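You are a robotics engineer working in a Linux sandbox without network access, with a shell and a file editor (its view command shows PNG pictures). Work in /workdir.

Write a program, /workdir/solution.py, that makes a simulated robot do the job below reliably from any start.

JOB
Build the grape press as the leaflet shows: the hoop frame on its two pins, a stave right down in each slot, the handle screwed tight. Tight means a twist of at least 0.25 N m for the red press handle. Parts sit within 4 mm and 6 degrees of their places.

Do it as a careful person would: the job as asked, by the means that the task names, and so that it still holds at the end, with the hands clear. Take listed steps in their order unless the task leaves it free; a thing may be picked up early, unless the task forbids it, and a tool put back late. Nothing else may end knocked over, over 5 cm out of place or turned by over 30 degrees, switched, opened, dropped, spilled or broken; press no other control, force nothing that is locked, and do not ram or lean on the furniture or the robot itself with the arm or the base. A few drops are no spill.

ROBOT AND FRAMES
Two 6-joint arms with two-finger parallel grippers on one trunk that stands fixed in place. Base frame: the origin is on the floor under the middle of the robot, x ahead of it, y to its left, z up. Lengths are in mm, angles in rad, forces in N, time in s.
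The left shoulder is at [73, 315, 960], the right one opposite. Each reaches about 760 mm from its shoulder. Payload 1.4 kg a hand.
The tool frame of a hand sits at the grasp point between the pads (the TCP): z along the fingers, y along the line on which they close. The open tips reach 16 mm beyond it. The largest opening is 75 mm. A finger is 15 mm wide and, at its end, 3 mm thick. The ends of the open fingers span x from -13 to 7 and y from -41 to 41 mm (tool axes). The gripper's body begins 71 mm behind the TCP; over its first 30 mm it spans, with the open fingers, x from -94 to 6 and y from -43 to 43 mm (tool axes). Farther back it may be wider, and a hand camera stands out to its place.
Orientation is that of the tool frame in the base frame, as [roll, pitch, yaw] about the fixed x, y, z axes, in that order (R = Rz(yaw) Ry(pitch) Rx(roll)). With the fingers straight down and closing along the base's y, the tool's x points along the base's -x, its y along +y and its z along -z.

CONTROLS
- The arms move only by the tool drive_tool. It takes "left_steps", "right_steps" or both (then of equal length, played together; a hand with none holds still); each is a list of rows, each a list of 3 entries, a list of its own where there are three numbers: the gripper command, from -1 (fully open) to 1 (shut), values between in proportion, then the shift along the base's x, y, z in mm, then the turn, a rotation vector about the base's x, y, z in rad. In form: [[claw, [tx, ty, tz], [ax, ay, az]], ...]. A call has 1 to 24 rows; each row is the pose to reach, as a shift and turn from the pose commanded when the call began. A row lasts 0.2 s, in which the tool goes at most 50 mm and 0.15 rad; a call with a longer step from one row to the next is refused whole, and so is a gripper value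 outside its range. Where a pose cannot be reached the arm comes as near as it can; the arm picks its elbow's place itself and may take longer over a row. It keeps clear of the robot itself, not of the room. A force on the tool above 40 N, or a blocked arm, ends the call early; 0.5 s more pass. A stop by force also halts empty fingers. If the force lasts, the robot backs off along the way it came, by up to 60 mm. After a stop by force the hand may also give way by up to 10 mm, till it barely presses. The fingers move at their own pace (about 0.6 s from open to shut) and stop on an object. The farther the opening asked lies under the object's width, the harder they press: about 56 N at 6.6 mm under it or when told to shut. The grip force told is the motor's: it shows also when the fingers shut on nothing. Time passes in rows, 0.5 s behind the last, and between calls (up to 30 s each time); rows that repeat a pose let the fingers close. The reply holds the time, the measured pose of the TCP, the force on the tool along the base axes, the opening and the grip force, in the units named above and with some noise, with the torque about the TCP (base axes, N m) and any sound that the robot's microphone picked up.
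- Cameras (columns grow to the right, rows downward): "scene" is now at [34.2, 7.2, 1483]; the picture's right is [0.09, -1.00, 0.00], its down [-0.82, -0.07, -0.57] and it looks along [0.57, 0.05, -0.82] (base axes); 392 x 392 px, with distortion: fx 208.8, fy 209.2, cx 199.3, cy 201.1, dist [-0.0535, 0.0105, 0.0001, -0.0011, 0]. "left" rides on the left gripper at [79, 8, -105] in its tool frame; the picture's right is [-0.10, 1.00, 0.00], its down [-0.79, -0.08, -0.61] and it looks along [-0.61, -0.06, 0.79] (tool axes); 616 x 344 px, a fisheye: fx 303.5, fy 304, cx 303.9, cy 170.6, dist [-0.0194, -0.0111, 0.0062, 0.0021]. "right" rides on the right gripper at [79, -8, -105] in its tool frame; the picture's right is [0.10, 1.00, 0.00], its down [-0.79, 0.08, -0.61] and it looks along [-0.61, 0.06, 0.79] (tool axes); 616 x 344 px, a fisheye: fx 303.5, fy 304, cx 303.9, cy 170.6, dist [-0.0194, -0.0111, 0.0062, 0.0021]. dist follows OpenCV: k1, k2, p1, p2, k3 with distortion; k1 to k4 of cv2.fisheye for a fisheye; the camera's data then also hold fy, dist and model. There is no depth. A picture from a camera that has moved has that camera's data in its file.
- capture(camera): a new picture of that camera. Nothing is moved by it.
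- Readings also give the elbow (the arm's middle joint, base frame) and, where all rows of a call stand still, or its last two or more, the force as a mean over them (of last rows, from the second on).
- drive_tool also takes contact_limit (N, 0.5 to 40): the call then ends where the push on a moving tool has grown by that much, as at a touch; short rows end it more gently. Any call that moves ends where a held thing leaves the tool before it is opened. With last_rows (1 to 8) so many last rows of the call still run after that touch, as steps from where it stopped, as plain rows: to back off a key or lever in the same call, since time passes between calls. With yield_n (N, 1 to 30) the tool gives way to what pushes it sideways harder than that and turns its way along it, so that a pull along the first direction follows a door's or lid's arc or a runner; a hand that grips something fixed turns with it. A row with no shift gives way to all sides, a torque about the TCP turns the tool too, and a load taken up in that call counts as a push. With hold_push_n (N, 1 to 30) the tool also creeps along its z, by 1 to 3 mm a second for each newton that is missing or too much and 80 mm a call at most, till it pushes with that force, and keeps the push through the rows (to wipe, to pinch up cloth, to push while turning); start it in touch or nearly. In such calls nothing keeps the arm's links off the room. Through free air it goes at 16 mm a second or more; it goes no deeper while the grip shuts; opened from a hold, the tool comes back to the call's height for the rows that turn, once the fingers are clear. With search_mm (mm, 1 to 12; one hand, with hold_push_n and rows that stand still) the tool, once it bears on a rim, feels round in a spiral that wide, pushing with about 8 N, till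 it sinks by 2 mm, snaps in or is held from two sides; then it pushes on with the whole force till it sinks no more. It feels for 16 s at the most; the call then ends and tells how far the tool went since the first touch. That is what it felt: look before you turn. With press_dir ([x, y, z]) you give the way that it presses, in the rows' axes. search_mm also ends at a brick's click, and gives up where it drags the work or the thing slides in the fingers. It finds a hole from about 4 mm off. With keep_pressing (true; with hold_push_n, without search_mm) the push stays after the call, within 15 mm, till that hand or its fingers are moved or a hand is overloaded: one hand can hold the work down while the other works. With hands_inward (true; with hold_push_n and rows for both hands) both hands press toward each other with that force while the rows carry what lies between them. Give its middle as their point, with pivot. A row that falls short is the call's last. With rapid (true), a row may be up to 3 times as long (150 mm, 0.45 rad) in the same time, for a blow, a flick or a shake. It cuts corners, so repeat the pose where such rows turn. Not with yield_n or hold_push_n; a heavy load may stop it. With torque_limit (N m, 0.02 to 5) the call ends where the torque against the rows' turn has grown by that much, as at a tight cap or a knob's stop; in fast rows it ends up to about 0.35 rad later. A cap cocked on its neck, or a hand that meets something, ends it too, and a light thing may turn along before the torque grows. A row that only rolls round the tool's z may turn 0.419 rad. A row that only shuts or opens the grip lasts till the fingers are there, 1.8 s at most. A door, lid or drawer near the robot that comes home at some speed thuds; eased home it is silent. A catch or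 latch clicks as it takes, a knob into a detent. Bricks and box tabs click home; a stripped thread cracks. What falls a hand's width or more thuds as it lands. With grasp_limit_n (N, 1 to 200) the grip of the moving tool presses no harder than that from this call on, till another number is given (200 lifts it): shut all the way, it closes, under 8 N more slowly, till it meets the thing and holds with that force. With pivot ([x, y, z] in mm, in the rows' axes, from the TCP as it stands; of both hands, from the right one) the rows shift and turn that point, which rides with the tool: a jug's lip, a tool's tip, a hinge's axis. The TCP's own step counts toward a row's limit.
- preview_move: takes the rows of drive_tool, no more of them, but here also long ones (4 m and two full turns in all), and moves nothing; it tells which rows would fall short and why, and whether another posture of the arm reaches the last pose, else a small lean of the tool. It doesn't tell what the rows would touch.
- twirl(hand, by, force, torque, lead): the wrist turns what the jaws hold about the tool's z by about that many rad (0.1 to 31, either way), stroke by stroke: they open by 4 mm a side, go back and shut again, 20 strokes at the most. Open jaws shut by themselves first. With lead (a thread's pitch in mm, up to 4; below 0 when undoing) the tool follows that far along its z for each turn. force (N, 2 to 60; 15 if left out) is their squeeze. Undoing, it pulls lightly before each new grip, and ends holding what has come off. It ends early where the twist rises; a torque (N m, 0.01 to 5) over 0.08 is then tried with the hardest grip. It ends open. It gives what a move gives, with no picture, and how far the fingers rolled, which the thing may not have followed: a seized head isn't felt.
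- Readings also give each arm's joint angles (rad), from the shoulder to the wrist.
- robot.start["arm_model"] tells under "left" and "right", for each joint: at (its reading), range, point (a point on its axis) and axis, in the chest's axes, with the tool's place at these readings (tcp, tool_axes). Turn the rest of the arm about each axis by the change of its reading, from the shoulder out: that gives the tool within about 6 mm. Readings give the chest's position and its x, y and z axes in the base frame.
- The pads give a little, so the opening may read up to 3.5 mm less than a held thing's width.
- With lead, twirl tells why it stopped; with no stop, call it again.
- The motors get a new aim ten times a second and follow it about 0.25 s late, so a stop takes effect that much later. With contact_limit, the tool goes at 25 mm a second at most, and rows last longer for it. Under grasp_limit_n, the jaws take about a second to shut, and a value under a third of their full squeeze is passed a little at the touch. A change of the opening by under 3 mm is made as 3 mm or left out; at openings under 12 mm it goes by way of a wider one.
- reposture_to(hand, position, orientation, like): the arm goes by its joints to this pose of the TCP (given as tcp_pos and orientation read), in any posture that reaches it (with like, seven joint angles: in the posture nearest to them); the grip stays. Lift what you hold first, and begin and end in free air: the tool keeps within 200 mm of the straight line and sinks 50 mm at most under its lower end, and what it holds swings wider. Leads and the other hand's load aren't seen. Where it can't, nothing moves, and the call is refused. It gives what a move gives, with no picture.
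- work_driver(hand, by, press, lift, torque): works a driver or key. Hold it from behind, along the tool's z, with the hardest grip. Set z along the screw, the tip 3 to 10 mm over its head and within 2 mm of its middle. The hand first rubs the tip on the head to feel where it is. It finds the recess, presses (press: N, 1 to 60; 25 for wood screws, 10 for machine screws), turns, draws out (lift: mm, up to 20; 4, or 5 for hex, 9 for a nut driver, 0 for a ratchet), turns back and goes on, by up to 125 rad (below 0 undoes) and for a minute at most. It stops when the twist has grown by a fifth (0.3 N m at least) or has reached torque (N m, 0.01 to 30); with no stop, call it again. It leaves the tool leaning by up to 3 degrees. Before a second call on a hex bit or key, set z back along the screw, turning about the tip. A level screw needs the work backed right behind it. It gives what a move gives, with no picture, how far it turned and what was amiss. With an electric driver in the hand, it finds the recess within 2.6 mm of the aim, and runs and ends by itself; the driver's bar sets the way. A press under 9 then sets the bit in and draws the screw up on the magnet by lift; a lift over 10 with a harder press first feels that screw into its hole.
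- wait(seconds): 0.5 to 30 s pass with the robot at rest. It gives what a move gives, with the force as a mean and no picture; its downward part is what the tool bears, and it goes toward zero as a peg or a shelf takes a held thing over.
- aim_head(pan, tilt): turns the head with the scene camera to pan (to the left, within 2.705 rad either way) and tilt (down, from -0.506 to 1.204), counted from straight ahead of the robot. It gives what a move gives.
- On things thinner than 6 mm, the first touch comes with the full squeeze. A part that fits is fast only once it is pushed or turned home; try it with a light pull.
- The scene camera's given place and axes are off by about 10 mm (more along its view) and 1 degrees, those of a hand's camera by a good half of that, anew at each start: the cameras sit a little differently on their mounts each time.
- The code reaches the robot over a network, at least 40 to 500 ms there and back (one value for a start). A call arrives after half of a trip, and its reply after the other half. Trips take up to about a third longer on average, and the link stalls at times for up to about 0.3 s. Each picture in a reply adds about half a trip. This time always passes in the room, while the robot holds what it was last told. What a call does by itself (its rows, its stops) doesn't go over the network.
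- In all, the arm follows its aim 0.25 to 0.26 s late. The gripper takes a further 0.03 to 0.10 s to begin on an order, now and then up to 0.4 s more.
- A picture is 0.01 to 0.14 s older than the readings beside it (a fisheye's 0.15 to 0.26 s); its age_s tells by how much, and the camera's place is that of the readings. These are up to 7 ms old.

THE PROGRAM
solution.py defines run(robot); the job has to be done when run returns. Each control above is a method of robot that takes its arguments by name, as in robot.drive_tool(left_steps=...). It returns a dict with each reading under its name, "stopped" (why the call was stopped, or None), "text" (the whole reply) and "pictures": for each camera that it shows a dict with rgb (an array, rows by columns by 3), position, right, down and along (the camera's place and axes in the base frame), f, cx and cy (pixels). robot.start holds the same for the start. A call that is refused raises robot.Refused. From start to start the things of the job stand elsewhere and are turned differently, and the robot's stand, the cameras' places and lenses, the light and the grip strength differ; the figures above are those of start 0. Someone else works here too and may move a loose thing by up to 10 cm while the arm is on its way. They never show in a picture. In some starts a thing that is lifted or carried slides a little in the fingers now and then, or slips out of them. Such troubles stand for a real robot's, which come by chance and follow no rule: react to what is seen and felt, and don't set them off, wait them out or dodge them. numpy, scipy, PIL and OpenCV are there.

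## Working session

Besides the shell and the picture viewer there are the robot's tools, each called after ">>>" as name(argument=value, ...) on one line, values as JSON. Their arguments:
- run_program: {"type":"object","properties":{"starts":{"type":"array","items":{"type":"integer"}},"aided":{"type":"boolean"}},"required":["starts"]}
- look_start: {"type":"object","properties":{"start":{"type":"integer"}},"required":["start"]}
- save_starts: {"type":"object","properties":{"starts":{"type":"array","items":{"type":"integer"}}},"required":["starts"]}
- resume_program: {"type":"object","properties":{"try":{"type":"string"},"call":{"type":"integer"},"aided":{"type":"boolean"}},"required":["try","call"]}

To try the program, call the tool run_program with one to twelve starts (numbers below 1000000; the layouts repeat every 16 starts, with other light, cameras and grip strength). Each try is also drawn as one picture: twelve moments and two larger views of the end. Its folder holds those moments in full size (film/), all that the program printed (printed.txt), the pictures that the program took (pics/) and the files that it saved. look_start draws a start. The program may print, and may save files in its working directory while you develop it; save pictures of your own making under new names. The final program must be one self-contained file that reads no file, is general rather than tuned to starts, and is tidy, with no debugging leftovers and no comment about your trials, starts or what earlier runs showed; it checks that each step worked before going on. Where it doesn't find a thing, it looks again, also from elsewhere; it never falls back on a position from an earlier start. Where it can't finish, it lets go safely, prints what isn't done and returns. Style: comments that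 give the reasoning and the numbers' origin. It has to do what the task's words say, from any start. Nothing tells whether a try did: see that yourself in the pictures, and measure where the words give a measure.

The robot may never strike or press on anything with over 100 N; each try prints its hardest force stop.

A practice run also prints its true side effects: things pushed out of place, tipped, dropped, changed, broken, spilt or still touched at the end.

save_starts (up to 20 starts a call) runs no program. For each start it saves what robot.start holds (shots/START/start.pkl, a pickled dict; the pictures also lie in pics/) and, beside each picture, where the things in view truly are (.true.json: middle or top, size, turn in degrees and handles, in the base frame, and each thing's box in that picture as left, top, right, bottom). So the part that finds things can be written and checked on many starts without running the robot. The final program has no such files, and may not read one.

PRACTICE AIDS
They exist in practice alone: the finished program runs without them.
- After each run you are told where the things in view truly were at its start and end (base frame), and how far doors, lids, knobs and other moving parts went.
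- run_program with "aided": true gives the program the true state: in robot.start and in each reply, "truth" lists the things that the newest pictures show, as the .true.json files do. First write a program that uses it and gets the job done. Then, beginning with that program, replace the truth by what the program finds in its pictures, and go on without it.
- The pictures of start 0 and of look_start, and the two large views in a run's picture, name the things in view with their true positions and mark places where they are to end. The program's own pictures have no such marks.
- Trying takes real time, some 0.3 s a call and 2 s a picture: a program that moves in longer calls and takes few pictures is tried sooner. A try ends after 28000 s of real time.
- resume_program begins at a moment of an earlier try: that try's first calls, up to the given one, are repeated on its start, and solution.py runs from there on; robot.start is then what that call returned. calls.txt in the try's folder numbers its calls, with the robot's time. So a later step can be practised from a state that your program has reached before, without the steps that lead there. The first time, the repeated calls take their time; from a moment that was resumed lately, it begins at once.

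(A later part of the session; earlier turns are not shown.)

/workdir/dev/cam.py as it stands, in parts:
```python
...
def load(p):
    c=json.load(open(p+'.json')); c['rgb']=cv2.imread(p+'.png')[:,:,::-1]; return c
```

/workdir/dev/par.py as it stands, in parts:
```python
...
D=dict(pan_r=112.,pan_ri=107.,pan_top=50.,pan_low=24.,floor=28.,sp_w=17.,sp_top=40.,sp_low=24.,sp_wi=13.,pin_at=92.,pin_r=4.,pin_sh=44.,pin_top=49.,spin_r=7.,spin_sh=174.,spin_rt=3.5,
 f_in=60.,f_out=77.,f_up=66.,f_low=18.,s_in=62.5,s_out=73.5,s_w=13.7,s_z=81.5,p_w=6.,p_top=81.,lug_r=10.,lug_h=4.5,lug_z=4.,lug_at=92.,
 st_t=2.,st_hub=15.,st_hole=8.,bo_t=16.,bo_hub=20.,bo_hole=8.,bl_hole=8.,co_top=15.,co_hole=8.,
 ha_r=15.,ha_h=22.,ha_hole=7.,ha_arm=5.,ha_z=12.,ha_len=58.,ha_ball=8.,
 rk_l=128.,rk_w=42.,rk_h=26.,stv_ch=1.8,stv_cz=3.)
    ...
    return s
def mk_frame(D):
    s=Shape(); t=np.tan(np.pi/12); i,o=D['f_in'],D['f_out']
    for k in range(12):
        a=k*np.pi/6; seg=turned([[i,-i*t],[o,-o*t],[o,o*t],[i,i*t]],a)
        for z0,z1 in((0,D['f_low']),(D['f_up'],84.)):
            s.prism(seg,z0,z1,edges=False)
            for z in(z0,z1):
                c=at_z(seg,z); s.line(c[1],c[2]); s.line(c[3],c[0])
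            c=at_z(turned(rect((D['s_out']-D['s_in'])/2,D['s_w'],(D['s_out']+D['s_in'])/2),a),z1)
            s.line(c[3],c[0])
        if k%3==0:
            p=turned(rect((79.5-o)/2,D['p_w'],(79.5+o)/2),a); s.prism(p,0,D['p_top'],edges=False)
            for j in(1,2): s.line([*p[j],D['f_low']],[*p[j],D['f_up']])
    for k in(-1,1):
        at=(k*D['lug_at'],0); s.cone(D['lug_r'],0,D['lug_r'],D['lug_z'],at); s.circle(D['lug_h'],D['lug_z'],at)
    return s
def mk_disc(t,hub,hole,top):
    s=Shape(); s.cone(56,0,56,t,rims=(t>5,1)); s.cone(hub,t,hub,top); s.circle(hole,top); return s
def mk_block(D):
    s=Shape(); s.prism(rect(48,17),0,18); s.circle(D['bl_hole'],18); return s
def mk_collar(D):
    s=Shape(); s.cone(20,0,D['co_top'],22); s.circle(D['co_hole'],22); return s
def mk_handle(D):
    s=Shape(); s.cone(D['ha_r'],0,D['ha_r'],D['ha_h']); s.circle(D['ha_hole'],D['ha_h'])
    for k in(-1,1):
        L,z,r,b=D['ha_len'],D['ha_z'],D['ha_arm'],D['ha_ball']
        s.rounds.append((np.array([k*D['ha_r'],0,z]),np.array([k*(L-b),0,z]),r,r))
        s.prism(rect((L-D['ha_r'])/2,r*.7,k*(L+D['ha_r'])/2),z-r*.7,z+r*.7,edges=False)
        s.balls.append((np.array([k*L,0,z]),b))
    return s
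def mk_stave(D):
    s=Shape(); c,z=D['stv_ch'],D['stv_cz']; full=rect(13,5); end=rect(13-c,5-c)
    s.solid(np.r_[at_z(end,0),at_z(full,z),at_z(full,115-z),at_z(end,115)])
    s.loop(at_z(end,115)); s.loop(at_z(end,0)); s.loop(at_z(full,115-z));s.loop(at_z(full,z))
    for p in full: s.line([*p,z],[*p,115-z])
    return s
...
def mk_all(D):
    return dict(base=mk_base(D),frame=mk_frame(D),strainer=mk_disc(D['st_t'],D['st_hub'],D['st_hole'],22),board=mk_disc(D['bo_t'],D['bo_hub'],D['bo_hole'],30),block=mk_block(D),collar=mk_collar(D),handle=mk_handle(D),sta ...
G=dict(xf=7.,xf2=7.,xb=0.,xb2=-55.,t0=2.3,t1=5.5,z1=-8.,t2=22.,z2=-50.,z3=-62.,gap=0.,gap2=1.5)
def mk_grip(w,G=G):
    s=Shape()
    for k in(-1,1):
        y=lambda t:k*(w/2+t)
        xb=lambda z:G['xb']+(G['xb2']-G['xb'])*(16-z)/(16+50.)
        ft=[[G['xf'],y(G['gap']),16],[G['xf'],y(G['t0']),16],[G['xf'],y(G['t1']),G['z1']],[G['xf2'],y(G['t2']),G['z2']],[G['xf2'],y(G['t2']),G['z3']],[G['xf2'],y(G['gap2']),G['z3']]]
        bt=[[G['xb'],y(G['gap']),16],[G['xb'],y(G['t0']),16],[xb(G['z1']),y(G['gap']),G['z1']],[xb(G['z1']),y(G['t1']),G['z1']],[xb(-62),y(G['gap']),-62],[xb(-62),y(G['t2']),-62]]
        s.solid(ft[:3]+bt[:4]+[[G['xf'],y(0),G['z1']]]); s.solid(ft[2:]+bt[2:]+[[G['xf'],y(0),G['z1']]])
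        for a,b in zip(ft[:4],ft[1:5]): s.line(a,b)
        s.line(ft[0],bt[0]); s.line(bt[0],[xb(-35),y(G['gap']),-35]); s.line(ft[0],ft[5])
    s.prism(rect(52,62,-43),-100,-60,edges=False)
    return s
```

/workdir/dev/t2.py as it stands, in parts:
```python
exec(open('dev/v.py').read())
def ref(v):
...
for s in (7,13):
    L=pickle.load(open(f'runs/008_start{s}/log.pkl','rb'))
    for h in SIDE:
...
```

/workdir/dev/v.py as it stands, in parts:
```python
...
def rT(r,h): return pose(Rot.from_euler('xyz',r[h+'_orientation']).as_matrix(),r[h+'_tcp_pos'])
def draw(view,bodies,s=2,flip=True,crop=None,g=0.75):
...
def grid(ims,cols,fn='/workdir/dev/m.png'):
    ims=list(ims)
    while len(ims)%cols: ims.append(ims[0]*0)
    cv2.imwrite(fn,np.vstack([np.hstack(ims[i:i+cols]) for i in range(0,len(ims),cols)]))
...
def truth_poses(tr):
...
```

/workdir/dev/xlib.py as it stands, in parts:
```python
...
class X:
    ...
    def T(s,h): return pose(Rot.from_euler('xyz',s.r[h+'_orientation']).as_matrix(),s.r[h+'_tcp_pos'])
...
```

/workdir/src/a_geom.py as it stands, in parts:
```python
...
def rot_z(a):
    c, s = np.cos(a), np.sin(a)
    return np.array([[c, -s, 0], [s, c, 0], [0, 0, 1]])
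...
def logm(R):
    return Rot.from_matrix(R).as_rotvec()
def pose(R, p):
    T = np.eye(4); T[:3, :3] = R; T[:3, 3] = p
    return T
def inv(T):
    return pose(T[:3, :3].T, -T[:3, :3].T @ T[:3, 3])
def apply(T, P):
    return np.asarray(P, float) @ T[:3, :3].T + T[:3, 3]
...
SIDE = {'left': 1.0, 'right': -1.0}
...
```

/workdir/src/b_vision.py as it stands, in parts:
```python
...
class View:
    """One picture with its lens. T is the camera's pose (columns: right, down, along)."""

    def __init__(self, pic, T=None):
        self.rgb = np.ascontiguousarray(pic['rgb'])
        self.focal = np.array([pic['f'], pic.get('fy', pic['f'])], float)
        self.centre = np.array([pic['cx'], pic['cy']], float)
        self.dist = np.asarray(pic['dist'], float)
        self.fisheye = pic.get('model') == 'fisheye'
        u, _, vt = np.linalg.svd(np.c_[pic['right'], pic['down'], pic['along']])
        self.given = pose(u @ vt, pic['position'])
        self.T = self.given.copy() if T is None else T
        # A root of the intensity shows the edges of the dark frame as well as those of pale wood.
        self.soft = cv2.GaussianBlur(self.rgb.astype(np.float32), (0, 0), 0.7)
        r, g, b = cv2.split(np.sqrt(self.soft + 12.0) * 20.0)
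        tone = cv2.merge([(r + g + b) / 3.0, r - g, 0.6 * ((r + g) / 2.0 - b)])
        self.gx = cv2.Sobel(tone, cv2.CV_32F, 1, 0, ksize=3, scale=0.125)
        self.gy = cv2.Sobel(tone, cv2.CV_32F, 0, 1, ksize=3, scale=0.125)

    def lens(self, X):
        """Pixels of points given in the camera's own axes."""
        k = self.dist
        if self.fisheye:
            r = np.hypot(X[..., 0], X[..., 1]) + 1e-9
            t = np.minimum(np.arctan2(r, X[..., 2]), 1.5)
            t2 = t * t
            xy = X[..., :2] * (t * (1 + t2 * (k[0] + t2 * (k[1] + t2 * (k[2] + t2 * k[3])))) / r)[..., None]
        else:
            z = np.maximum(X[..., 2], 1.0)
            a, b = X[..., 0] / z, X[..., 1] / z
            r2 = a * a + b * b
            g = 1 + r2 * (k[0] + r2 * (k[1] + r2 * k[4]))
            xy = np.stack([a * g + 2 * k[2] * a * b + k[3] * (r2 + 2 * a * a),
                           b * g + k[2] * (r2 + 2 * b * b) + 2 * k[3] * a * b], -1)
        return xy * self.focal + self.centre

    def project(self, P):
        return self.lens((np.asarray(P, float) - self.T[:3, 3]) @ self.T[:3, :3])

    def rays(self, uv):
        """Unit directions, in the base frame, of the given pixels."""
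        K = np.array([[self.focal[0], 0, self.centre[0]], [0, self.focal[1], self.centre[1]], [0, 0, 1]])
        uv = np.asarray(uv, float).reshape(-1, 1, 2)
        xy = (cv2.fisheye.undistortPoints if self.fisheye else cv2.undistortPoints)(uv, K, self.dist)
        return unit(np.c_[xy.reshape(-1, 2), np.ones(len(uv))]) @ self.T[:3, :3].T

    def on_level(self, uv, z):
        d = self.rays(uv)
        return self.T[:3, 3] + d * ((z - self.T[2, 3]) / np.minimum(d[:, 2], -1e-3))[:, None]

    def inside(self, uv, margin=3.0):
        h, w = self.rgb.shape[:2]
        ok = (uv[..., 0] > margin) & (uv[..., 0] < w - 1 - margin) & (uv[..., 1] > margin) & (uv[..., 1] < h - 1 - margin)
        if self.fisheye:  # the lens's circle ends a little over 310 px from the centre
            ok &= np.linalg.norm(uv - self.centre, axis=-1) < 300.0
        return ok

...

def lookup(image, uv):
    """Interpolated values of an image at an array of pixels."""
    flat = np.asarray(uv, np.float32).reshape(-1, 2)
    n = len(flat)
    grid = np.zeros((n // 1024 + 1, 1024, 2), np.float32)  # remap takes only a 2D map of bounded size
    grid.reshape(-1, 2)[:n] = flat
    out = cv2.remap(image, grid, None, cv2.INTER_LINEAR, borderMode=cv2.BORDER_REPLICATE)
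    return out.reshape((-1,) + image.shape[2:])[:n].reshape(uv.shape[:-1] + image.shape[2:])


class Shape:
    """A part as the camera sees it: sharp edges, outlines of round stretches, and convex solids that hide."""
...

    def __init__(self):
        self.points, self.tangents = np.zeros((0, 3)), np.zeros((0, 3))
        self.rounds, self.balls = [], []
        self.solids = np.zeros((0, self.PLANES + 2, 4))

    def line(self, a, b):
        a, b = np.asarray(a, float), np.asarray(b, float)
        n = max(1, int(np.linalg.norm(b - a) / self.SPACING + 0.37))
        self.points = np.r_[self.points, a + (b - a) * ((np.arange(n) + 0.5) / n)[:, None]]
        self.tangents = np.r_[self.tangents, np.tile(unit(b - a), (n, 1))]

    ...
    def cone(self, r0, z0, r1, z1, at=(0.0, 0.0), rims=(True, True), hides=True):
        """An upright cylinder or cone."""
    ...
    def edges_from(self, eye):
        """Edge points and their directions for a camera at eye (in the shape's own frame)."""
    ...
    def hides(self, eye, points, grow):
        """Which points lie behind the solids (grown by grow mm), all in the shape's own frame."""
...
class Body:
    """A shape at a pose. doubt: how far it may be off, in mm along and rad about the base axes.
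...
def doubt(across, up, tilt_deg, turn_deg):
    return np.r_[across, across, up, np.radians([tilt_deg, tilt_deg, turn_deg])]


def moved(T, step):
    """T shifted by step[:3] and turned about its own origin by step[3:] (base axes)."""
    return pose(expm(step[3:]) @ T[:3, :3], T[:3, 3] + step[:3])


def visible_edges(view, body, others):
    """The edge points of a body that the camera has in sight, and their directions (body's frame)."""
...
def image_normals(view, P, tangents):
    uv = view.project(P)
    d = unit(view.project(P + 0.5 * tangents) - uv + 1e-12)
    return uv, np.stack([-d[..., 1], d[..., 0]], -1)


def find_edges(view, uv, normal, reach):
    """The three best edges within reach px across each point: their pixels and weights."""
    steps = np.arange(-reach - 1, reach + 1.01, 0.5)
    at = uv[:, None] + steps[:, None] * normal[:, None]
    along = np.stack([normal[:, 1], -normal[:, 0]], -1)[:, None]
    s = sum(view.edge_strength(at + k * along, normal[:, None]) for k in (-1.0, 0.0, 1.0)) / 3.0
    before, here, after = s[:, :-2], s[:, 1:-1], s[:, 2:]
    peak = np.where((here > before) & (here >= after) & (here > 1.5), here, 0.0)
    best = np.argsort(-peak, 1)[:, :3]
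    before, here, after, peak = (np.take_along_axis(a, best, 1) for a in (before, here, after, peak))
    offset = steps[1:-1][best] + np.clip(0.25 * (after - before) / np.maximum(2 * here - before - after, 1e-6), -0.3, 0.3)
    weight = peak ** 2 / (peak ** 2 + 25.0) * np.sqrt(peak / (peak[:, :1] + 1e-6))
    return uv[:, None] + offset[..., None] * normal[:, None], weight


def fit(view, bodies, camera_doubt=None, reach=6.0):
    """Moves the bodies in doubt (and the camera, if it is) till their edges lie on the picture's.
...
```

View /workdir/dev/m.png

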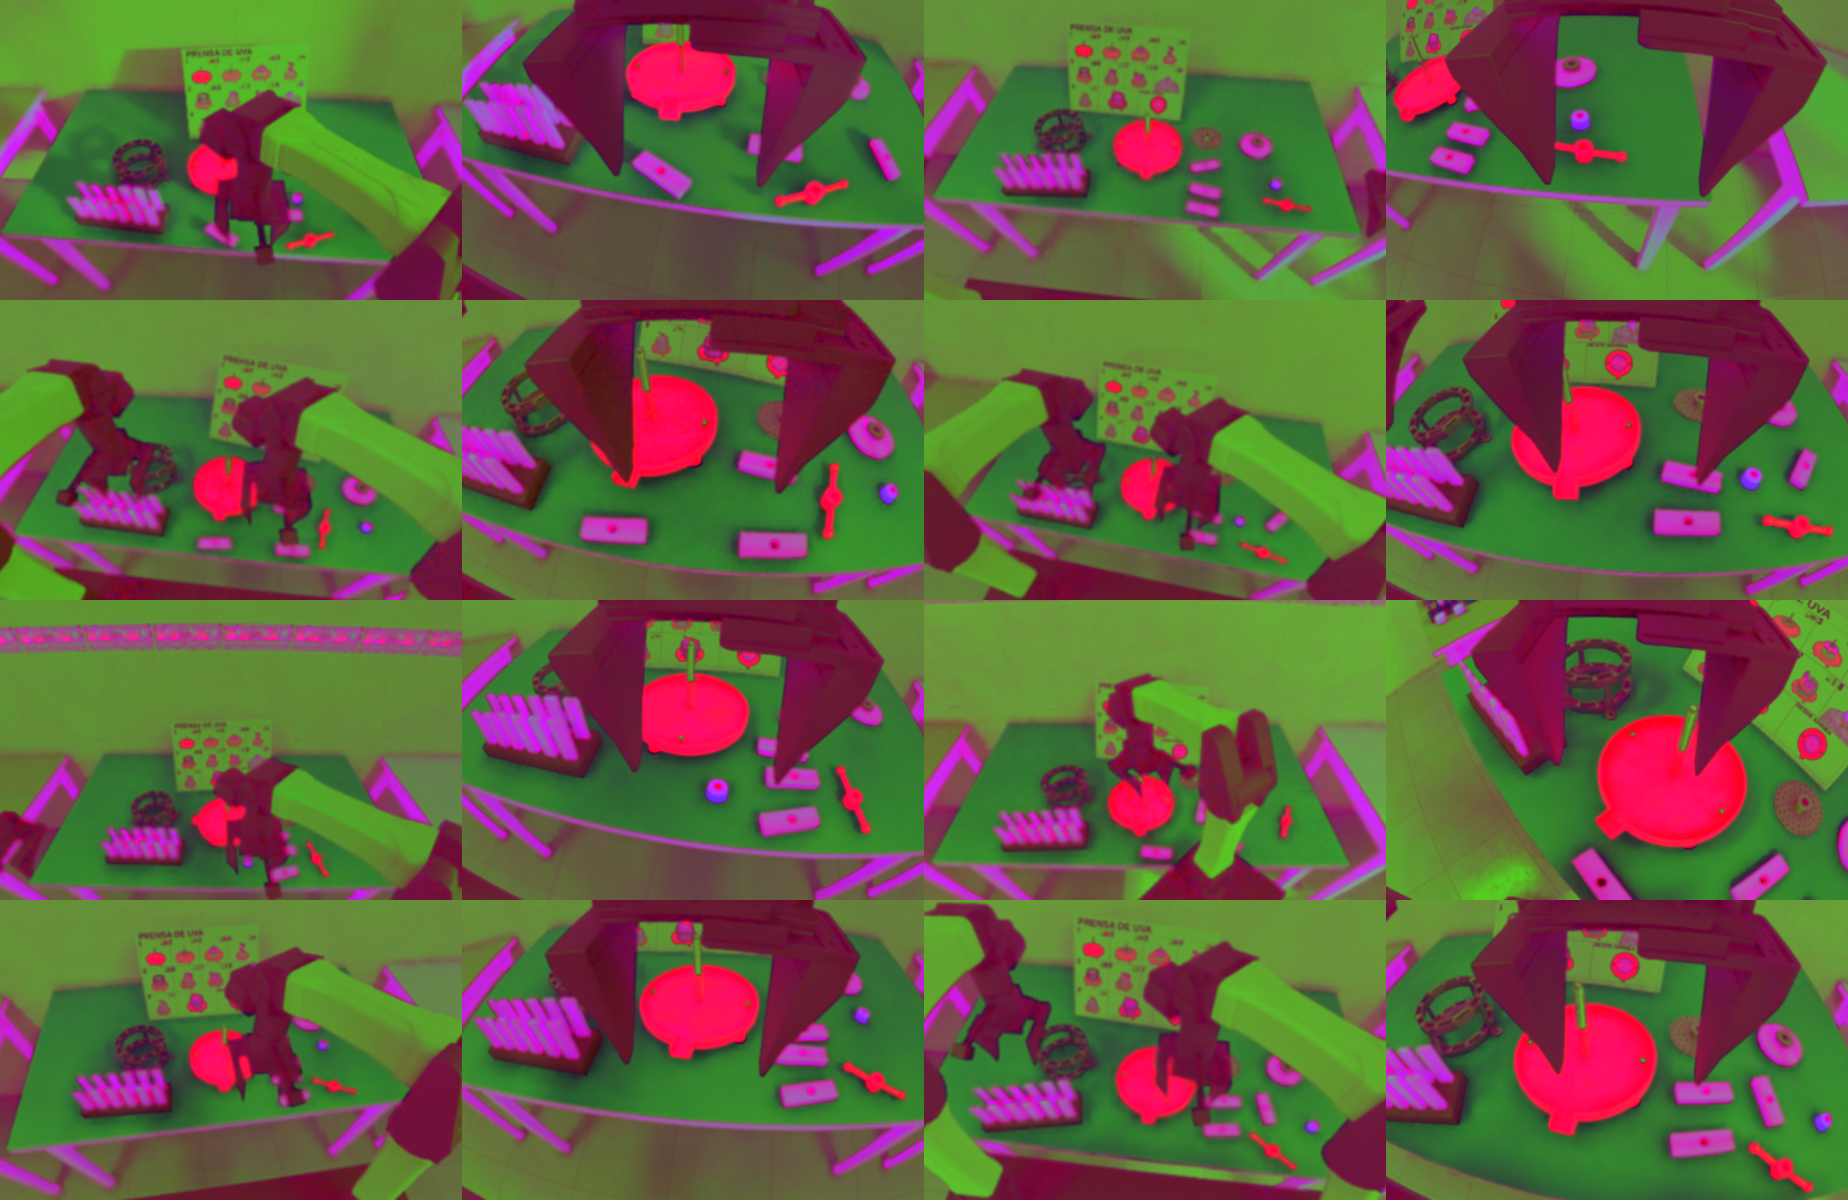

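```bash
cd /workdir; python3 - <<'E'
p='/workdir/src/b_vision.py'; s=open(p).read()
s=s.replace("""    def __init__(self, pic, T=None):
        self.rgb""","""    def __init__(self, pic, T=None, teal=None):
        self.rgb""")
s=s.replace("""        self.gy = cv2.Sobel(tone, cv2.CV_32F, 0, 1, ksize=3, scale=0.125)
""","""        self.gy = cv2.Sobel(tone, cv2.CV_32F, 0, 1, ksize=3, scale=0.125)
        logs = np.log(self.soft + 10.0)
        self.colour = np.dstack([logs[..., 0] - logs[..., 1], logs[..., 1] - logs[..., 2], self.soft[..., 1]])
        self.teal = self.table_colour(teal)
        self.stuff = self.stuff_maps()

    def table_colour(self, known):
        \"\"\"The table top's (log red/green, log green/blue, green): the white balance for all else.\"\"\"
        colour = self.colour[4::6, 4::6].reshape(-1, 3)
        colour = colour[colour[:, 2] > 70.0]
        # Nothing else in the room is nearly as poor in red as the table top.
        limit = np.percentile(colour[:, 0], 5) + 0.05 if known is None else known[0] + 0.04
        top = colour[colour[:, 0] < limit]
        if len(top) < 60:
            return known if known is not None else np.array([-0.17, 0.07, 160.0])
        return np.median(top, 0) if known is None else np.r_[known[:2], np.median(top[:, 2])]

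    def stuff_maps(self):
        \"\"\"For each material, how much each pixel looks like it (0 to 1).

        Against the table, the two log ratios rise by about (0.6, 0.55) on wood, (1.4, 0) on red paint,
        (0.4, 1) on brass and (0.25, 0) on bare steel; the dark parts are less than half as bright.\"\"\"
        warm, yellow = self.colour[..., 0] - self.teal[0], self.colour[..., 1] - self.teal[1]
        bright = self.colour[..., 2] / self.teal[2]
        red = ramp(warm - yellow, 0.45, 0.8) * ramp(warm, 0.5, 0.8)
        wood = ramp(warm, 0.25, 0.42) * ramp(yellow, 0.12, 0.3) * (1 - red)
        brass = ramp(yellow, 0.3, 0.6) * (1 - red)
        plain = (1 - red) * (1 - np.maximum(wood, brass))
        grey = ramp(warm, 0.06, 0.17)
        maps = {'red': red, 'wood': wood, 'brass': brass, 'steel': grey * plain * ramp(bright, 0.15, 0.35),
                'iron': np.maximum(ramp(bright, 0.7, 0.45), grey * ramp(bright, 1.0, 0.8)) * plain,
                'black': ramp(bright, 0.7, 0.4) * plain,
                'table': (1 - grey) * ramp(bright, 0.3, 0.5)}
        return {name: m.astype(np.float32) for name, m in maps.items()}
""")
s=s.replace("""def lookup(image""","""def ramp(x, zero, one):
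    return np.clip((x - zero) / (one - zero), 0.0, 1.0)


def lookup(image""")
s=s.replace("""    def __init__(self):
        self.points,""","""    def __init__(self, stuff):
        self.stuff = stuff
        self.points,""")
s=s.replace("""def find_edges(""","""def outline_sides(view, body, uv, normal):
    \"\"\"+1 where an edge is the body's outline and its normal points out of it, -1 if into it, else 0.\"\"\"
    to_body = inv(body.T)
    eye = apply(to_body, view.T[:3, 3])
    rays = view.rays(np.r_[uv - 2.5 * normal, uv + 2.5 * normal]) @ to_body[:3, :3].T
    hit = body.shape.hides(eye, eye + 3000.0 * rays, 0.3).astype(float)
    return hit[:len(uv)] - hit[len(uv):]


def search(view, bodies, subjects, spread, tries=1500):
    \"\"\"Coarse step before fit: shifts the subjects together (the camera, if there are none) within the
    spread so that each outline has its material inside and not outside. Returns that contrast, up to 1.\"\"\"
    rng = np.random.default_rng(0)
    outlines = []
    for body in subjects or [b for b in bodies if not b.mute]:
        points, tangents = visible_edges(view, body, bodies)
        if len(points):
            P = apply(body.T, points)
            uv, normal = image_normals(view, P, tangents @ body.T[:3, :3].T)
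            side = outline_sides(view, body, uv, normal)
            keep = np.flatnonzero(side)
            outlines += [(body.shape.stuff, P[k], normal[k] * side[k]) for k in keep]
    if len(outlines) < 8:
        return 0.0
    outlines = outlines[::len(outlines) // 160 + 1]
    stuffs, P, normal = (np.array(column) for column in zip(*outlines))
    pivot = np.mean([b.T[:3, 3] for b in subjects], 0) if subjects else view.T[:3, 3]
    best, width = np.zeros((1, 6)), 1.0
    for gap in (5.0, 3.5, 2.5, 2.0):
        steps = best[rng.integers(len(best), size=tries)] + rng.normal(size=(tries, 6)) * width * spread
        steps[:len(best)] = best
        turns = Rot.from_rotvec(steps[:, 3:]).as_matrix()
        Q = (P - pivot) @ turns.transpose(0, 2, 1) + pivot + steps[:, None, :3]
        uv = view.project(Q)
        contrast = np.zeros(tries)
        for stuff in set(stuffs):
            own = stuffs == stuff
            blurred = cv2.GaussianBlur(view.stuff[stuff], (0, 0), 0.6 * gap)
            at, out = uv[:, own], gap * normal[own]
            contrast += np.sum(lookup(blurred, at - out) - lookup(blurred, at + out), 1) / len(P)
        order = np.argsort(0.004 * np.sum((steps / np.maximum(spread, 1e-6)) ** 2, 1) - contrast)
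        best, width = steps[order[:12]], width * 0.35
    shift = pose(turns[order[0]], pivot + best[0, :3] - turns[order[0]] @ pivot)
    for body in subjects:
        body.T = shift @ body.T
    if not subjects:
        view.T = inv(shift) @ view.T
    return float(contrast[order[0]])


def find_edges(""")
open(p,'w').write(s)
p='/workdir/dev/par.py'; s=open(p).read()
import re
for fn,st in [('mk_base','red'),('mk_frame','iron'),('mk_block','wood'),('mk_collar','brass'),('mk_handle','red'),('mk_stave','wood'),('mk_rack','iron'),('mk_grip','black')]:
    i=s.index('def '+fn); j=s.index('Shape()',i); s=s[:j]+f"Shape('{st}')"+s[j+7:]
s=s.replace("s=Shape(); s.cone(56","s=Shape('wood' if t>5 else 'steel'); s.cone(56")
s=s.replace("s.line(ft[0],bt[0]); s.line(bt[0],[xb(-35),y(G['gap']),-35]); s.line(ft[0],ft[5])","s.line(ft[0],bt[0]); s.line(bt[0],[xb(-35),y(G['gap']),-35]); s.line(ft[0],ft[1])")
open(p,'w').write(s)
E
cat > dev/ba.py <<'E'
exec(open('dev/v.py').read())
def ba_step(items,D,names,build,sig0=2.0,objs=None):
    """items: (view, [(key,Body)], cam_prior(T0,sigma) or None, mute bodies). Schur-eliminates the cameras. objs: dict id(Body)->index for xy-yaw refinement"""
    S0=build(D); Ss=[build({**D,n:D[n]+1e-3}) for n in names]; n=len(names); no=3*len(objs or [])
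    H=np.eye(n+no)/sig0**2; g=np.zeros(n+no); 
    if no: H[n:,n:]=np.diag(np.tile([1/.4**2,1/.4**2,1/.008**2],len(objs)))
    rs=[]
    for v,kb,prior,mute in items:
        Js=[];Ws=[];Gs=[]; allb=[b for k,b in kb]+mute
        for k,b in kb:
            eye=apply(inv(b.T),v.T[:3,3]); P0,T0=S0[k].edges_from(eye); Pv,_=visible_edges(v,b,allb)
            if not len(Pv): continue
            from scipy.spatial import cKDTree
            idx=cKDTree(P0).query(Pv)[1]; P=apply(b.T,P0[idx]); uv,nm=image_normals(v,P,T0[idx]@b.T[:3,:3].T)
            f,w=find_edges(v,uv,nm,3.); gaps=np.sum((f-uv[:,None])*nm[:,None],-1); w=w*np.exp(-.5*(gaps/SIG)**2)
            tr=w.sum(1)/(w.sum(1)+.15); gap=(w*gaps).sum(1)/(w.sum(1)+1e-9)
            sl=np.stack([np.sum((v.project(P+0.1*e)-uv)*nm,1) for e in np.eye(3)],1)/.1
            J=np.zeros((len(P),6+n+no)); J[:,:6]=-np.c_[sl,np.cross(P-v.T[:3,3],sl)]
            for i,S in enumerate(Ss):
                P1,_=S[k].edges_from(eye)
                if P1.shape==P0.shape: J[:,6+i]=np.sum(((P1-P0)[idx]@b.T[:3,:3].T)*sl,1)/1e-3
            if objs and id(b) in objs:
                j=6+n+3*objs[id(b)]; J[:,j:j+2]=sl[:,:2]; J[:,j+2]=np.cross(P-b.T[:3,3],sl)[:,2]
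            Js.append(J);Ws.append(tr);Gs.append(gap)
        if not Js: continue
        J,W,Gp=map(np.concatenate,(Js,Ws,Gs)); A=J.T@(J*W[:,None]); b=J.T@(W*Gp); rs.append(np.sqrt(np.sum(W*Gp**2)/W.sum()))
        A[:6,:6]+=np.eye(6)*1e-4
        if prior is not None:
            T0,sg=prior; A[:6,:6]+=np.diag(1/sg**2); b[:6]-=np.r_[v.T[:3,3]-T0[:3,3],logm(v.T[:3,:3]@T0[:3,:3].T)]/sg**2
        K=np.linalg.solve(A[:6,:6],np.c_[A[:6,6:],b[:6]]); H+=A[6:,6:]-A[6:,:6]@K[:,:-1]; g+=b[6:]-A[6:,:6]@K[:,-1]; v.K=K
    st=np.linalg.solve(H,g)
    for v,*_ in items:
        if hasattr(v,'K'): v.T=moved(v.T,v.K[:,-1]-v.K[:,:-1]@st)
    for i,nm in enumerate(names): D[nm]+=st[i]
    return st,np.sqrt(np.diag(np.linalg.inv(H))),np.mean(rs)
SIG=1.2
E
cat > dev/t1.py <<'E'
exec(open('dev/ba.py').read())
build=lambda G:{w:mk_grip(w,G) for w in (75,50,25)}
items=[]
for s in range(16):
    st=pickle.load(open(f'shots/{s}/start.pkl','rb'))
    for h in SIDE:
        if (s,h)==(9,'left'): continue
        v=View(st['pictures'][h]); X0=inv(rT(st,h))@v.given; v.T=X0.copy(); items.append((v,[(75,Body(None,np.eye(4)))],(X0,doubt(3.5,3.5,.5,.5)),[]))
names=['xf','xf2','xb','xb2','t0','t1','z1','t2']
for it in range(8):
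    S=build(G)
    for v,kb,(X0,sg),_ in items:
        b=kb[0][1]; b.shape=S[75]
        if it in(0,4): v.T=X0.copy(); v.sc=search(v,[b],[],doubt(5,5,.6,.6)); fit(v,[b],doubt(4,4,.5,.5),3)
    st,sd,r=ba_step(items,G,names,build); print(r,{k:round(G[k],2) for k in names})
offs=np.array([np.r_[v.T[:3,3]-X0[:3,3],np.degrees(logm(v.T[:3,:3]@X0[:3,:3].T)),v.sc,kb[0][1].match] for v,kb,(X0,sg),_ in items])
print(offs.mean(0),offs.std(0),offs.min(0),offs.max(0),sd,sep='\n')
grid([draw(v,[kb[0][1]],2,crop=(90,0,540,250)) for v,kb,_,_ in items[:4]],2)
E
time python3 dev/t1.py
```

```text
0.8252989727232204 {'xf': np.float64(7.19), 'xf2': np.float64(8.4), 'xb': np.float64(-5.07), 'xb2': np.float64(-53.49), 't0': np.float64(2.11), 't1': np.float64(6.41), 'z1': np.float64(-9.5), 't2': np.float64(21.54)}
0.5080686587309106 {'xf': np.float64(6.88), 'xf2': np.float64(8.12), 'xb': np.float64(-6.35), 'xb2': np.float64(-51.87), 't0': np.float64(2.29), 't1': np.float64(6.98), 'z1': np.float64(-10.64), 't2': np.float64(21.92)}
0.45025316045586333 {'xf': np.float64(6.9), 'xf2': np.float64(8.15), 'xb': np.float64(-6.59), 'xb2': np.float64(-51.83), 't0': np.float64(2.31), 't1': np.float64(7.08), 'z1': np.float64(-10.82), 't2': np.float64(22.03)}
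0.45646855480092247 {'xf': np.float64(6.91), 'xf2': np.float64(8.1), 'xb': np.float64(-6.7), 'xb2': np.float64(-51.83), 't0': np.float64(2.33), 't1': np.float64(7.1), 'z1': np.float64(-10.79), 't2': np.float64(22.15)}
0.4671193541473755 {'xf': np.float64(6.87), 'xf2': np.float64(8.06), 'xb': np.float64(-6.74), 'xb2': np.float64(-51.83), 't0': np.float64(2.34), 't1': np.float64(7.11), 'z1': np.float64(-10.75), 't2': np.float64(22.17)}
0.4629715332043156 {'xf': np.float64(6.89), 'xf2': np.float64(8.05), 'xb': np.float64(-6.76), 'xb2': np.float64(-51.85), 't0': np.float64(2.33), 't1': np.float64(7.11), 'z1': np.float64(-10.76), 't2': np.float64(22.21)}
0.4644903270039594 {'xf': np.float64(6.91), 'xf2': np.float64(8.03), 'xb': np.float64(-6.77), 'xb2': np.float64(-51.85), 't0': np.float64(2.33), 't1': np.float64(7.11), 'z1': np.float64(-10.77), 't2': np.float64(22.25)}
0.4670312146013552 {'xf': np.float64(6.91), 'xf2': np.float64(8.02), 'xb': np.float64(-6.78), 'xb2': np.float64(-51.85), 't0': np.float64(2.33), 't1': np.float64(7.11), 'z1': np.float64(-10.76), 't2': np.float64(22.27)}
[ 0.    0.51  0.46 -0.12  0.08 -0.05  0.69  0.94]
[5.64 2.89 5.64 0.45 0.37 0.41 0.07 0.03]
[-11.38  -5.   -10.19  -1.4   -0.58  -0.96   0.45   0.88]
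[13.81  6.61 13.36  0.62  0.84  0.58  0.8   0.98]
[0.56 0.56 0.57 0.58 0.08 0.11 0.3  0.18]
real	0m6.800s
user	0m6.188s
sys	0m0.996s
```

View /workdir/dev/m.png

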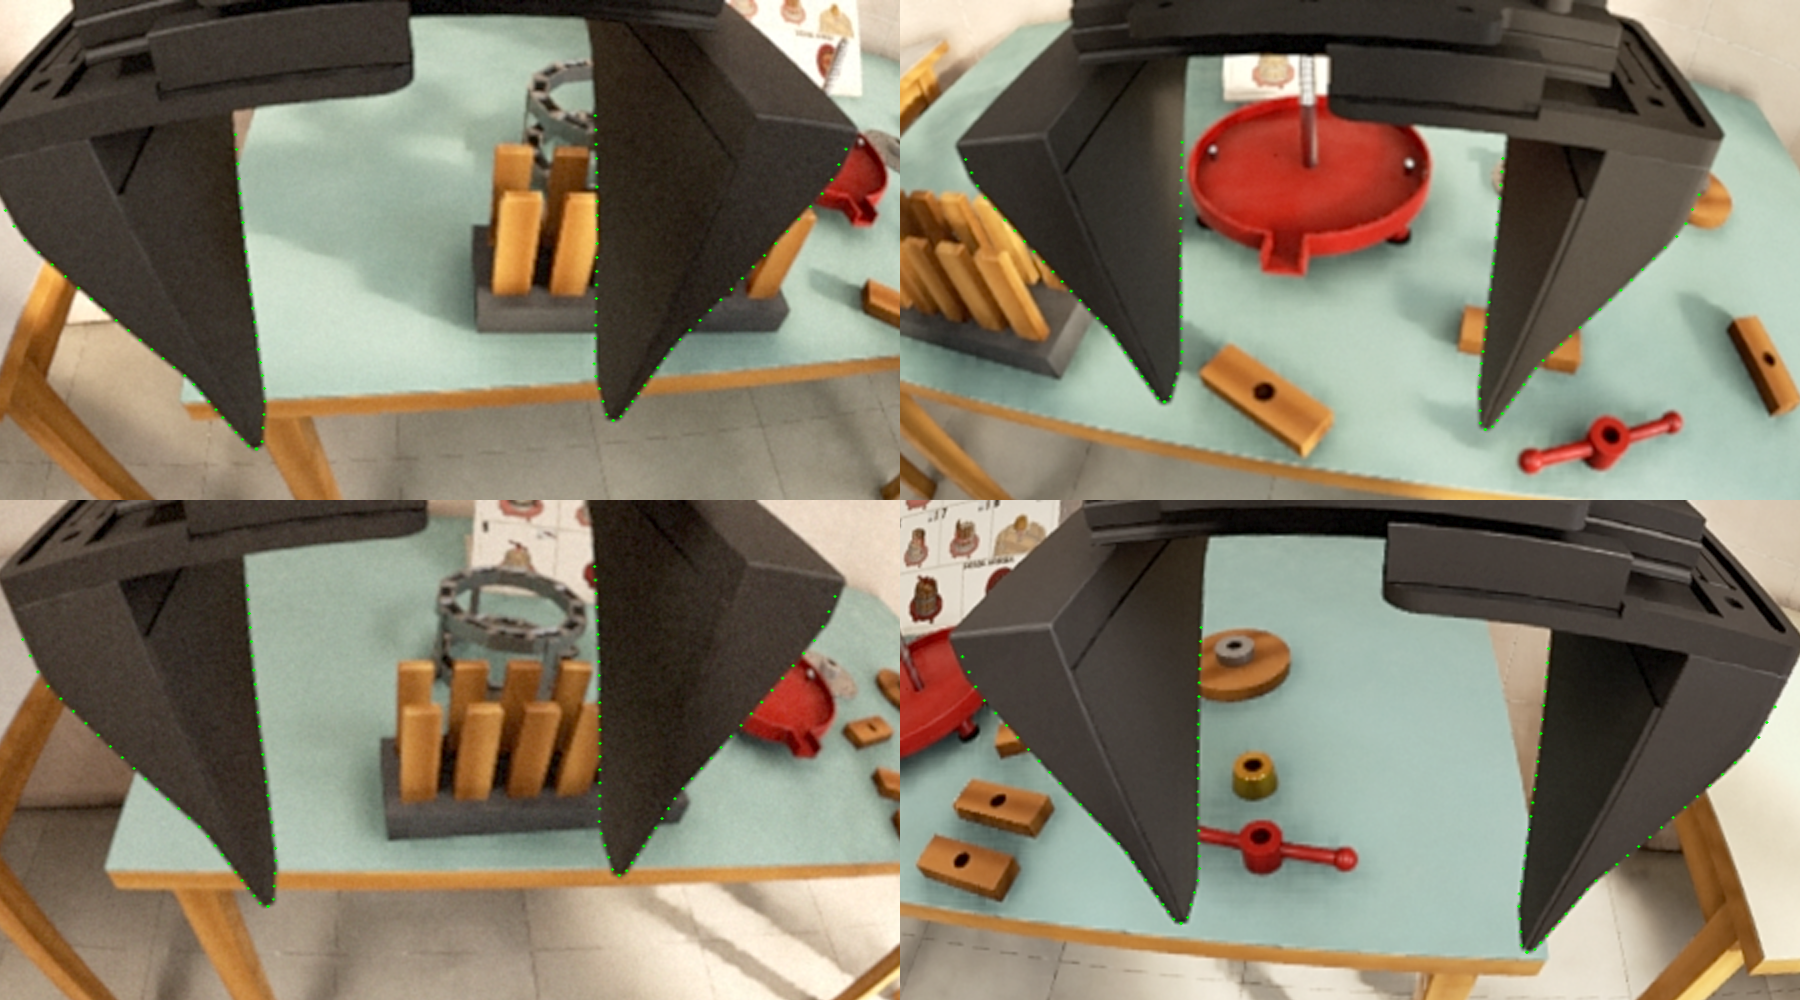

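```bash
cd /workdir; sed -i "s/^G=dict.*/G=dict(xf=6.9,xf2=8.,xb=-6.8,xb2=-51.8,t0=2.3,t1=7.1,z1=-10.8,t2=22.3,z2=-50.,z3=-62.,gap=0.,gap2=1.5)/" dev/par.py
cat > dev/t3.py <<'E'
exec(open('dev/ba.py').read())
import os
if os.path.exists('dev/D.pkl'): D.update(pickle.load(open('dev/D.pkl','rb')))
S=mk_all(D); grip=mk_grip(75.); items=[]; objs={}; allb=[]
for s in (7,13):
    L=pickle.load(open(f'runs/008_start{s}/log.pkl','rb'))
    kb=[(k,Body(S[k],T)) for k,T in truth_poses(L[-1]['truth'])]
    sc=View(L[-1]['pic']); n,lab,st_,cen=cv2.connectedComponentsWithStats((sc.stuff['red']>.5).astype(np.uint8))
    P=[sc.on_level(np.argwhere(lab==i)[:,::-1],752) for i in range(1,n) if st_[i,4]>20]; P=[p for p in P if p[:,1].mean()<-250 and p[:,0].mean()<500][0]
    e=np.linalg.eigh(np.cov(P[:,:2].T))[1][:,1]; hb=Body(S['handle'],pose(rot_z(np.arctan2(e[1],e[0])),[*P.mean(0)[:2],740])); first=True
    for h in SIDE:
        l=[l for l in L if l['cam']==h][0]; v=View(l['pic']); X0=inv(rT(l['read'],h))@v.given; v.T=X0.copy(); b=Body(grip,np.eye(4))
        search(v,[b],[],doubt(6,6,.6,.6)); fit(v,[b],doubt(6,6,.5,.5),3); X=v.T.copy(); print(s,h,X[:3,3]-X0[:3,3],b.match)
        for l in L:
            if l['cam']!=h or l['tag']=='fing': continue
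            v=View(l['pic'],rT(l['read'],h)@X); v.l=l; v.X=X; v.s=s; v.h=h
            bs=[b for k,b in kb]; g=Body(grip,v.T@inv(X),mute=True)
            v.sc=search(v,bs+[g],[],doubt(8,8,3,3)); g.T=v.T@inv(X); fit(v,bs+[g],doubt(10,10,3,3),6); g.T=v.T@inv(X)
            if l['tag']=='parts' and first and v.inside(v.project(hb.T[:3,3]),50) and len(visible_edges(v,hb,[g])[0])>110:
                search(v,[hb,g],[hb],doubt(15,0,0,8)); hb.doubt=doubt(5,0,0,5); fit(v,[hb,g]); hb.doubt=None; print('handle',hb.T[:3,3],hb.match); first=False; kb.append(('handle',hb))
            items.append((v,kb,None,[g]))
    for k,b in kb: objs[id(b)]=len(objs); allb.append((k,b))
for v,*_ in items:
    T=v.T@inv(v.X); R=rT(v.l['read'],v.h); print(v.s,v.h,v.l['tag'],round(v.sc,2),T[:3,3]-R[:3,3],np.degrees(logm(T[:3,:3]@R[:3,:3].T))) if items.index([i for i in items if i[0] is v][0])%5==0 else 0
pickle.dump((items,allb),open('/tmp/items.pkl','wb'))
grid([draw(v,[b for k,b in kb]+m,1.5 and 2)[::1,::1] for v,kb,_,m in [items[i] for i in (3,15,42,45)]],2)
im=cv2.imread('dev/m.png'); cv2.imwrite('dev/m.png',cv2.resize(im,None,fx=.78,fy=.78,interpolation=cv2.INTER_AREA))
E
sed -i 's/pickle.dump((items,allb).*/[setattr(v,a,None) for v,*_ in items for a in ("stuff","colour","soft")]; pickle.dump((items,allb),open("\/tmp\/items.pkl","wb"))/' dev/t3.py
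time python3 dev/t3.py
```

```text
7 left [1.55 4.8  7.3 ] 0.9326923076923077
7 right [-1.17  0.91 -0.59] 0.97
handle [ 306.62 -382.02  740.  ] 0.6031746031746031
13 left [ 5.18  1.95 -2.02] 0.92
13 right [  1.32   1.96 -10.04] 0.9795918367346939
handle [ 373.6  -446.14  740.  ] 0.6934306569343066
7 left frame 0.44 [0.42 3.81 2.18] [ 0.28 -1.65  0.74]
7 left frame 0.53 [-3.12  2.    4.79] [ 0.27 -2.05  1.46]
7 left frame 0.45 [-1.25  0.4   3.52] [ 0.05 -1.94  0.28]
7 left base 0.66 [ 1.48 -4.39  6.05] [ 0.34 -1.1   0.48]
7 left base 0.54 [-1.14 -3.92  1.05] [-0.81 -1.5   0.64]
7 right base 0.46 [  3.75 -12.33  -6.71] [-4.11  1.18  0.96]
7 right base 0.52 [ 3.71 -8.61 -3.27] [-3.14  1.33  1.42]
7 right base 0.42 [ 4.04 -7.8  -1.08] [-3.62  1.51  1.34]
7 right parts 0.59 [ 1.21 -1.47  2.43] [-1.31  2.66  1.41]
7 right parts 0.5 [-0.52  3.82 -0.53] [0.05 2.3  1.01]
13 left frame 0.49 [-2.21  0.42  0.38] [-2.62  1.55  1.95]
13 left frame 0.59 [-3.88 -0.97  2.41] [-1.5   1.1   2.93]
13 left frame 0.43 [ 0.07 -1.64  2.43] [-1.6   2.16  1.6 ]
13 left base 0.61 [-0.36  3.    1.15] [-0.5   2.98  1.54]
13 left base 0.6 [-1.42  6.68 -1.54] [-0.24  2.8   1.82]
13 right base 0.61 [-3.   10.52  1.76] [ 2.5  -2.59 -2.42]
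13 right base 0.44 [-8.39  9.58  6.52] [ 2.27 -3.33 -2.59]
13 right base 0.48 [-0.14  5.51  5.12] [ 1.78 -2.31 -2.09]
13 right parts 0.58 [-1.99  4.03  7.74] [ 1.75 -4.71 -2.35]
13 right parts 0.45 [-2.37 -3.25  8.86] [ 0.29 -3.51 -2.27]
real	1m4.142s
user	1m0.559s
sys	0m3.376s
```

View /workdir/dev/m.png

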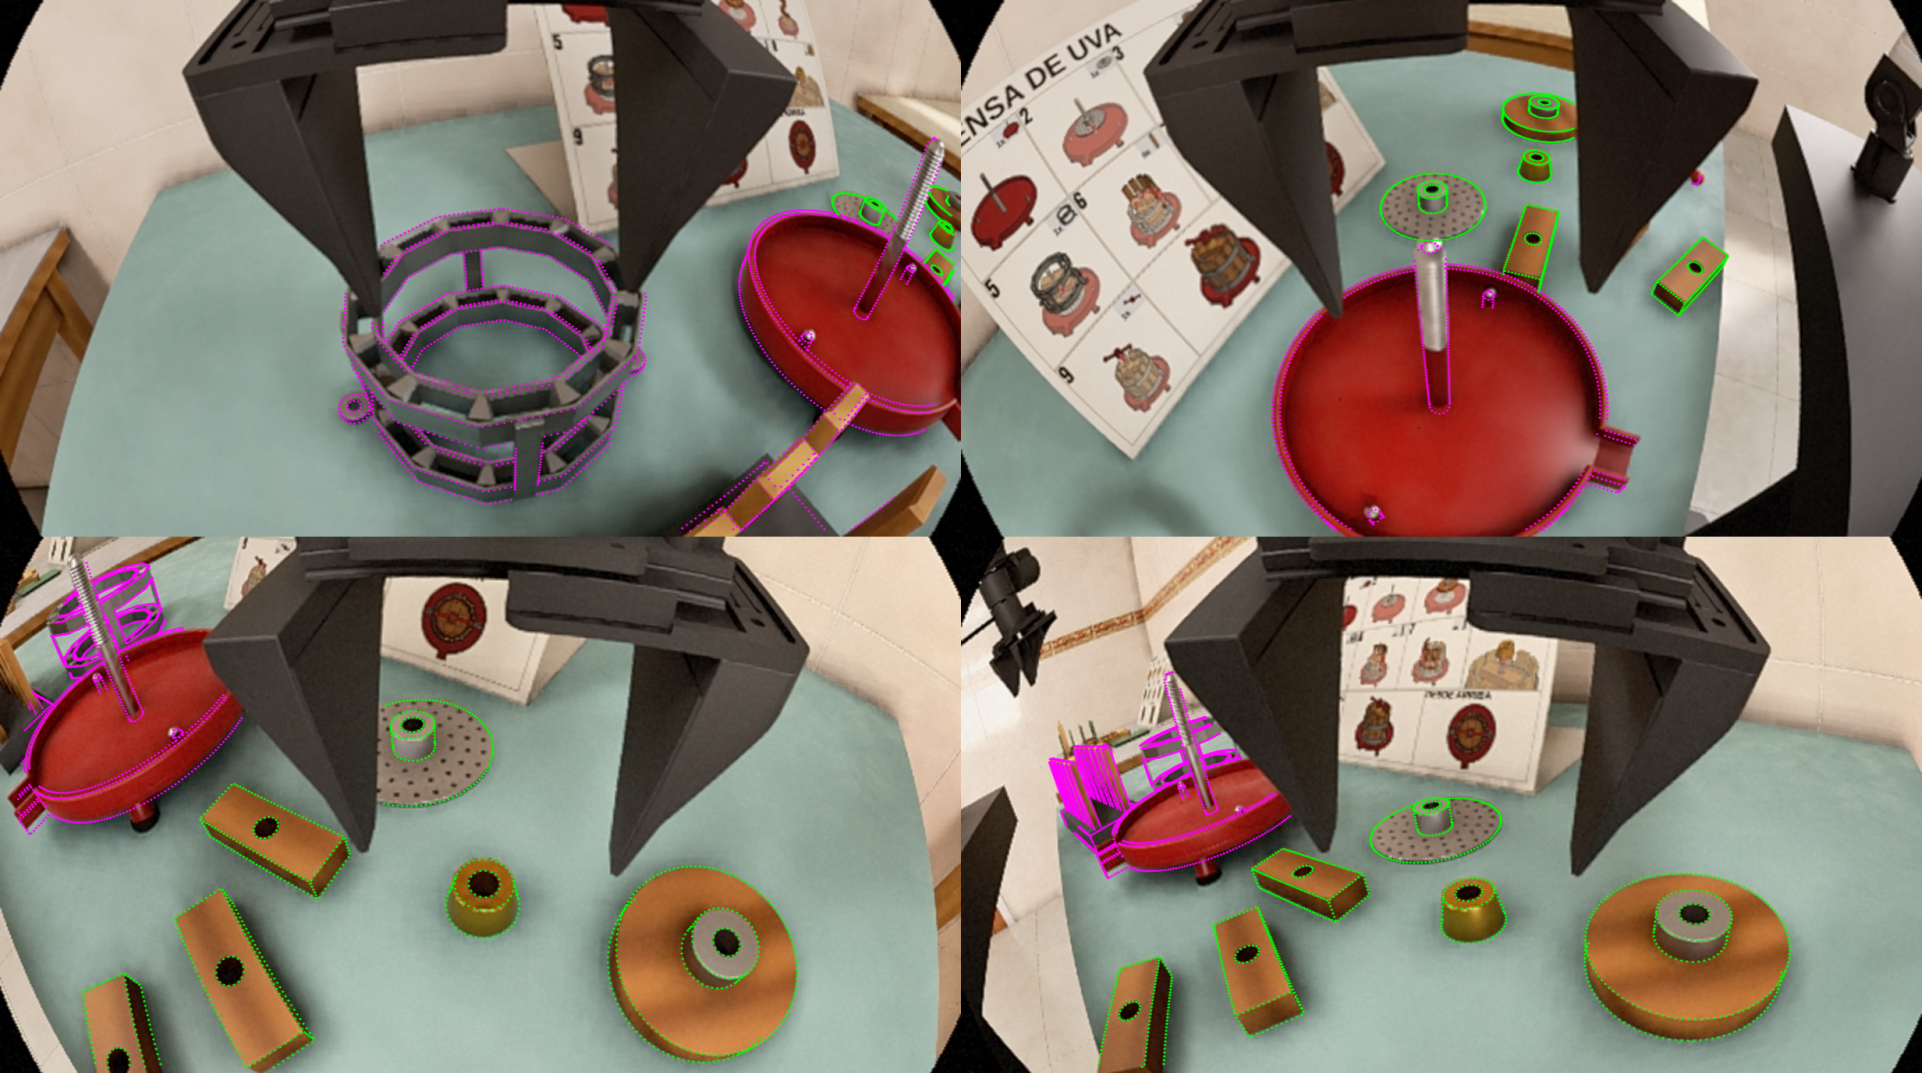

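```bash
cd /workdir; cat > dev/t4.py <<'E'
exec(open('dev/ba.py').read())
items,allb=pickle.load(open('/tmp/items.pkl','rb'))
objs={id(b):i for i,(k,b) in enumerate(allb)}
D.update(pan_low=28,sp_low=28,floor=32,sp_top=44,pin_sh=46,pin_top=51,pan_ri=108,rk_h=32,rk_l=133,rk_w=44)
import os
if os.path.exists('dev/D.pkl'): D.update(pickle.load(open('dev/D.pkl','rb')))
names=[k for k in D if k not in('s_z','s_out','p_top')]
for it in range(int(sys.argv[1])):
    SIG=[1.6,1.4,1.2,1.0][it] if it<4 else 0.8
    S=mk_all(D)
    for k,b in allb: b.shape=S[k]
    its=[]
    for v,kb,p,m in items:
        m[0].T=v.T@inv(v.X); its.append((v,[(k,b) for k,b in kb if np.linalg.norm(b.T[:3,3]-v.T[:3,3])<520],p,m))
    st,sd,r=ba_step(its,D,names,mk_all,objs=objs)
    for i,(k,b) in enumerate(allb):
        d=st[len(names)+3*i:][:3]; b.T=moved(b.T,np.r_[d[:2],0,0,0,d[2]])
    print(r,flush=True)
print(', '.join(f'{k}={D[k]:.1f}({s:.1f})' for k,s in zip(names,sd)))
pickle.dump(D,open('dev/D.pkl','wb')); pickle.dump((items,allb),open('/tmp/items.pkl','wb'))
S=mk_all(D)
for k,b in allb: b.shape=S[k]; b.match=1
grid([draw(v,[b for k,b in kb]+m,2) for v,kb,_,m in [items[i] for i in (1,21,47,52)]],2)
im=cv2.imread('dev/m.png'); cv2.imwrite('dev/m.png',cv2.resize(im,None,fx=.78,fy=.78,interpolation=cv2.INTER_AREA))
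E
time python3 dev/t4.py 8
```

```text
0.8681734913825057
0.6444317373460976
0.5930158095360895
0.5694061289503742
0.5303856607998799
0.5039979875074674
0.4785807339965155
0.4637032907854509
pan_r=112.0(0.0), pan_ri=112.1(0.0), pan_top=47.1(0.0), pan_low=26.7(0.1), floor=35.3(0.1), sp_w=16.5(0.1), sp_top=47.2(0.1), sp_low=30.3(0.1), sp_wi=16.7(0.1), pin_at=91.5(0.0), pin_r=4.0(0.0), pin_sh=47.1(0.1), pin_top=53.0(0.2), spin_r=6.8(0.0), spin_sh=172.6(0.5), spin_rt=5.3(0.1), f_in=59.9(0.0), f_out=76.1(0.0), f_up=66.1(0.0), f_low=17.5(0.0), s_in=62.2(0.0), s_w=13.6(2.0), p_w=6.0(0.0), lug_r=11.1(0.0), lug_h=4.3(0.1), lug_z=5.0(0.1), lug_at=91.7(0.0), st_t=3.4(0.0), st_hub=15.8(0.0), st_hole=7.3(0.1), bo_t=15.4(0.0), bo_hub=19.9(0.0), bo_hole=7.7(0.1), bl_hole=7.7(0.0), co_top=15.6(0.0), co_hole=7.7(0.0), ha_r=15.5(0.1), ha_h=25.1(0.2), ha_hole=7.1(0.1), ha_arm=5.3(0.1), ha_z=15.4(0.2), ha_len=55.9(0.2), ha_ball=7.9(0.1), rk_l=130.8(0.1), rk_w=45.3(0.0), rk_h=30.2(0.1), stv_ch=-0.1(0.0), stv_cz=0.3(0.0)
real	1m32.723s
user	2m41.005s
sys	0m1.464s
```

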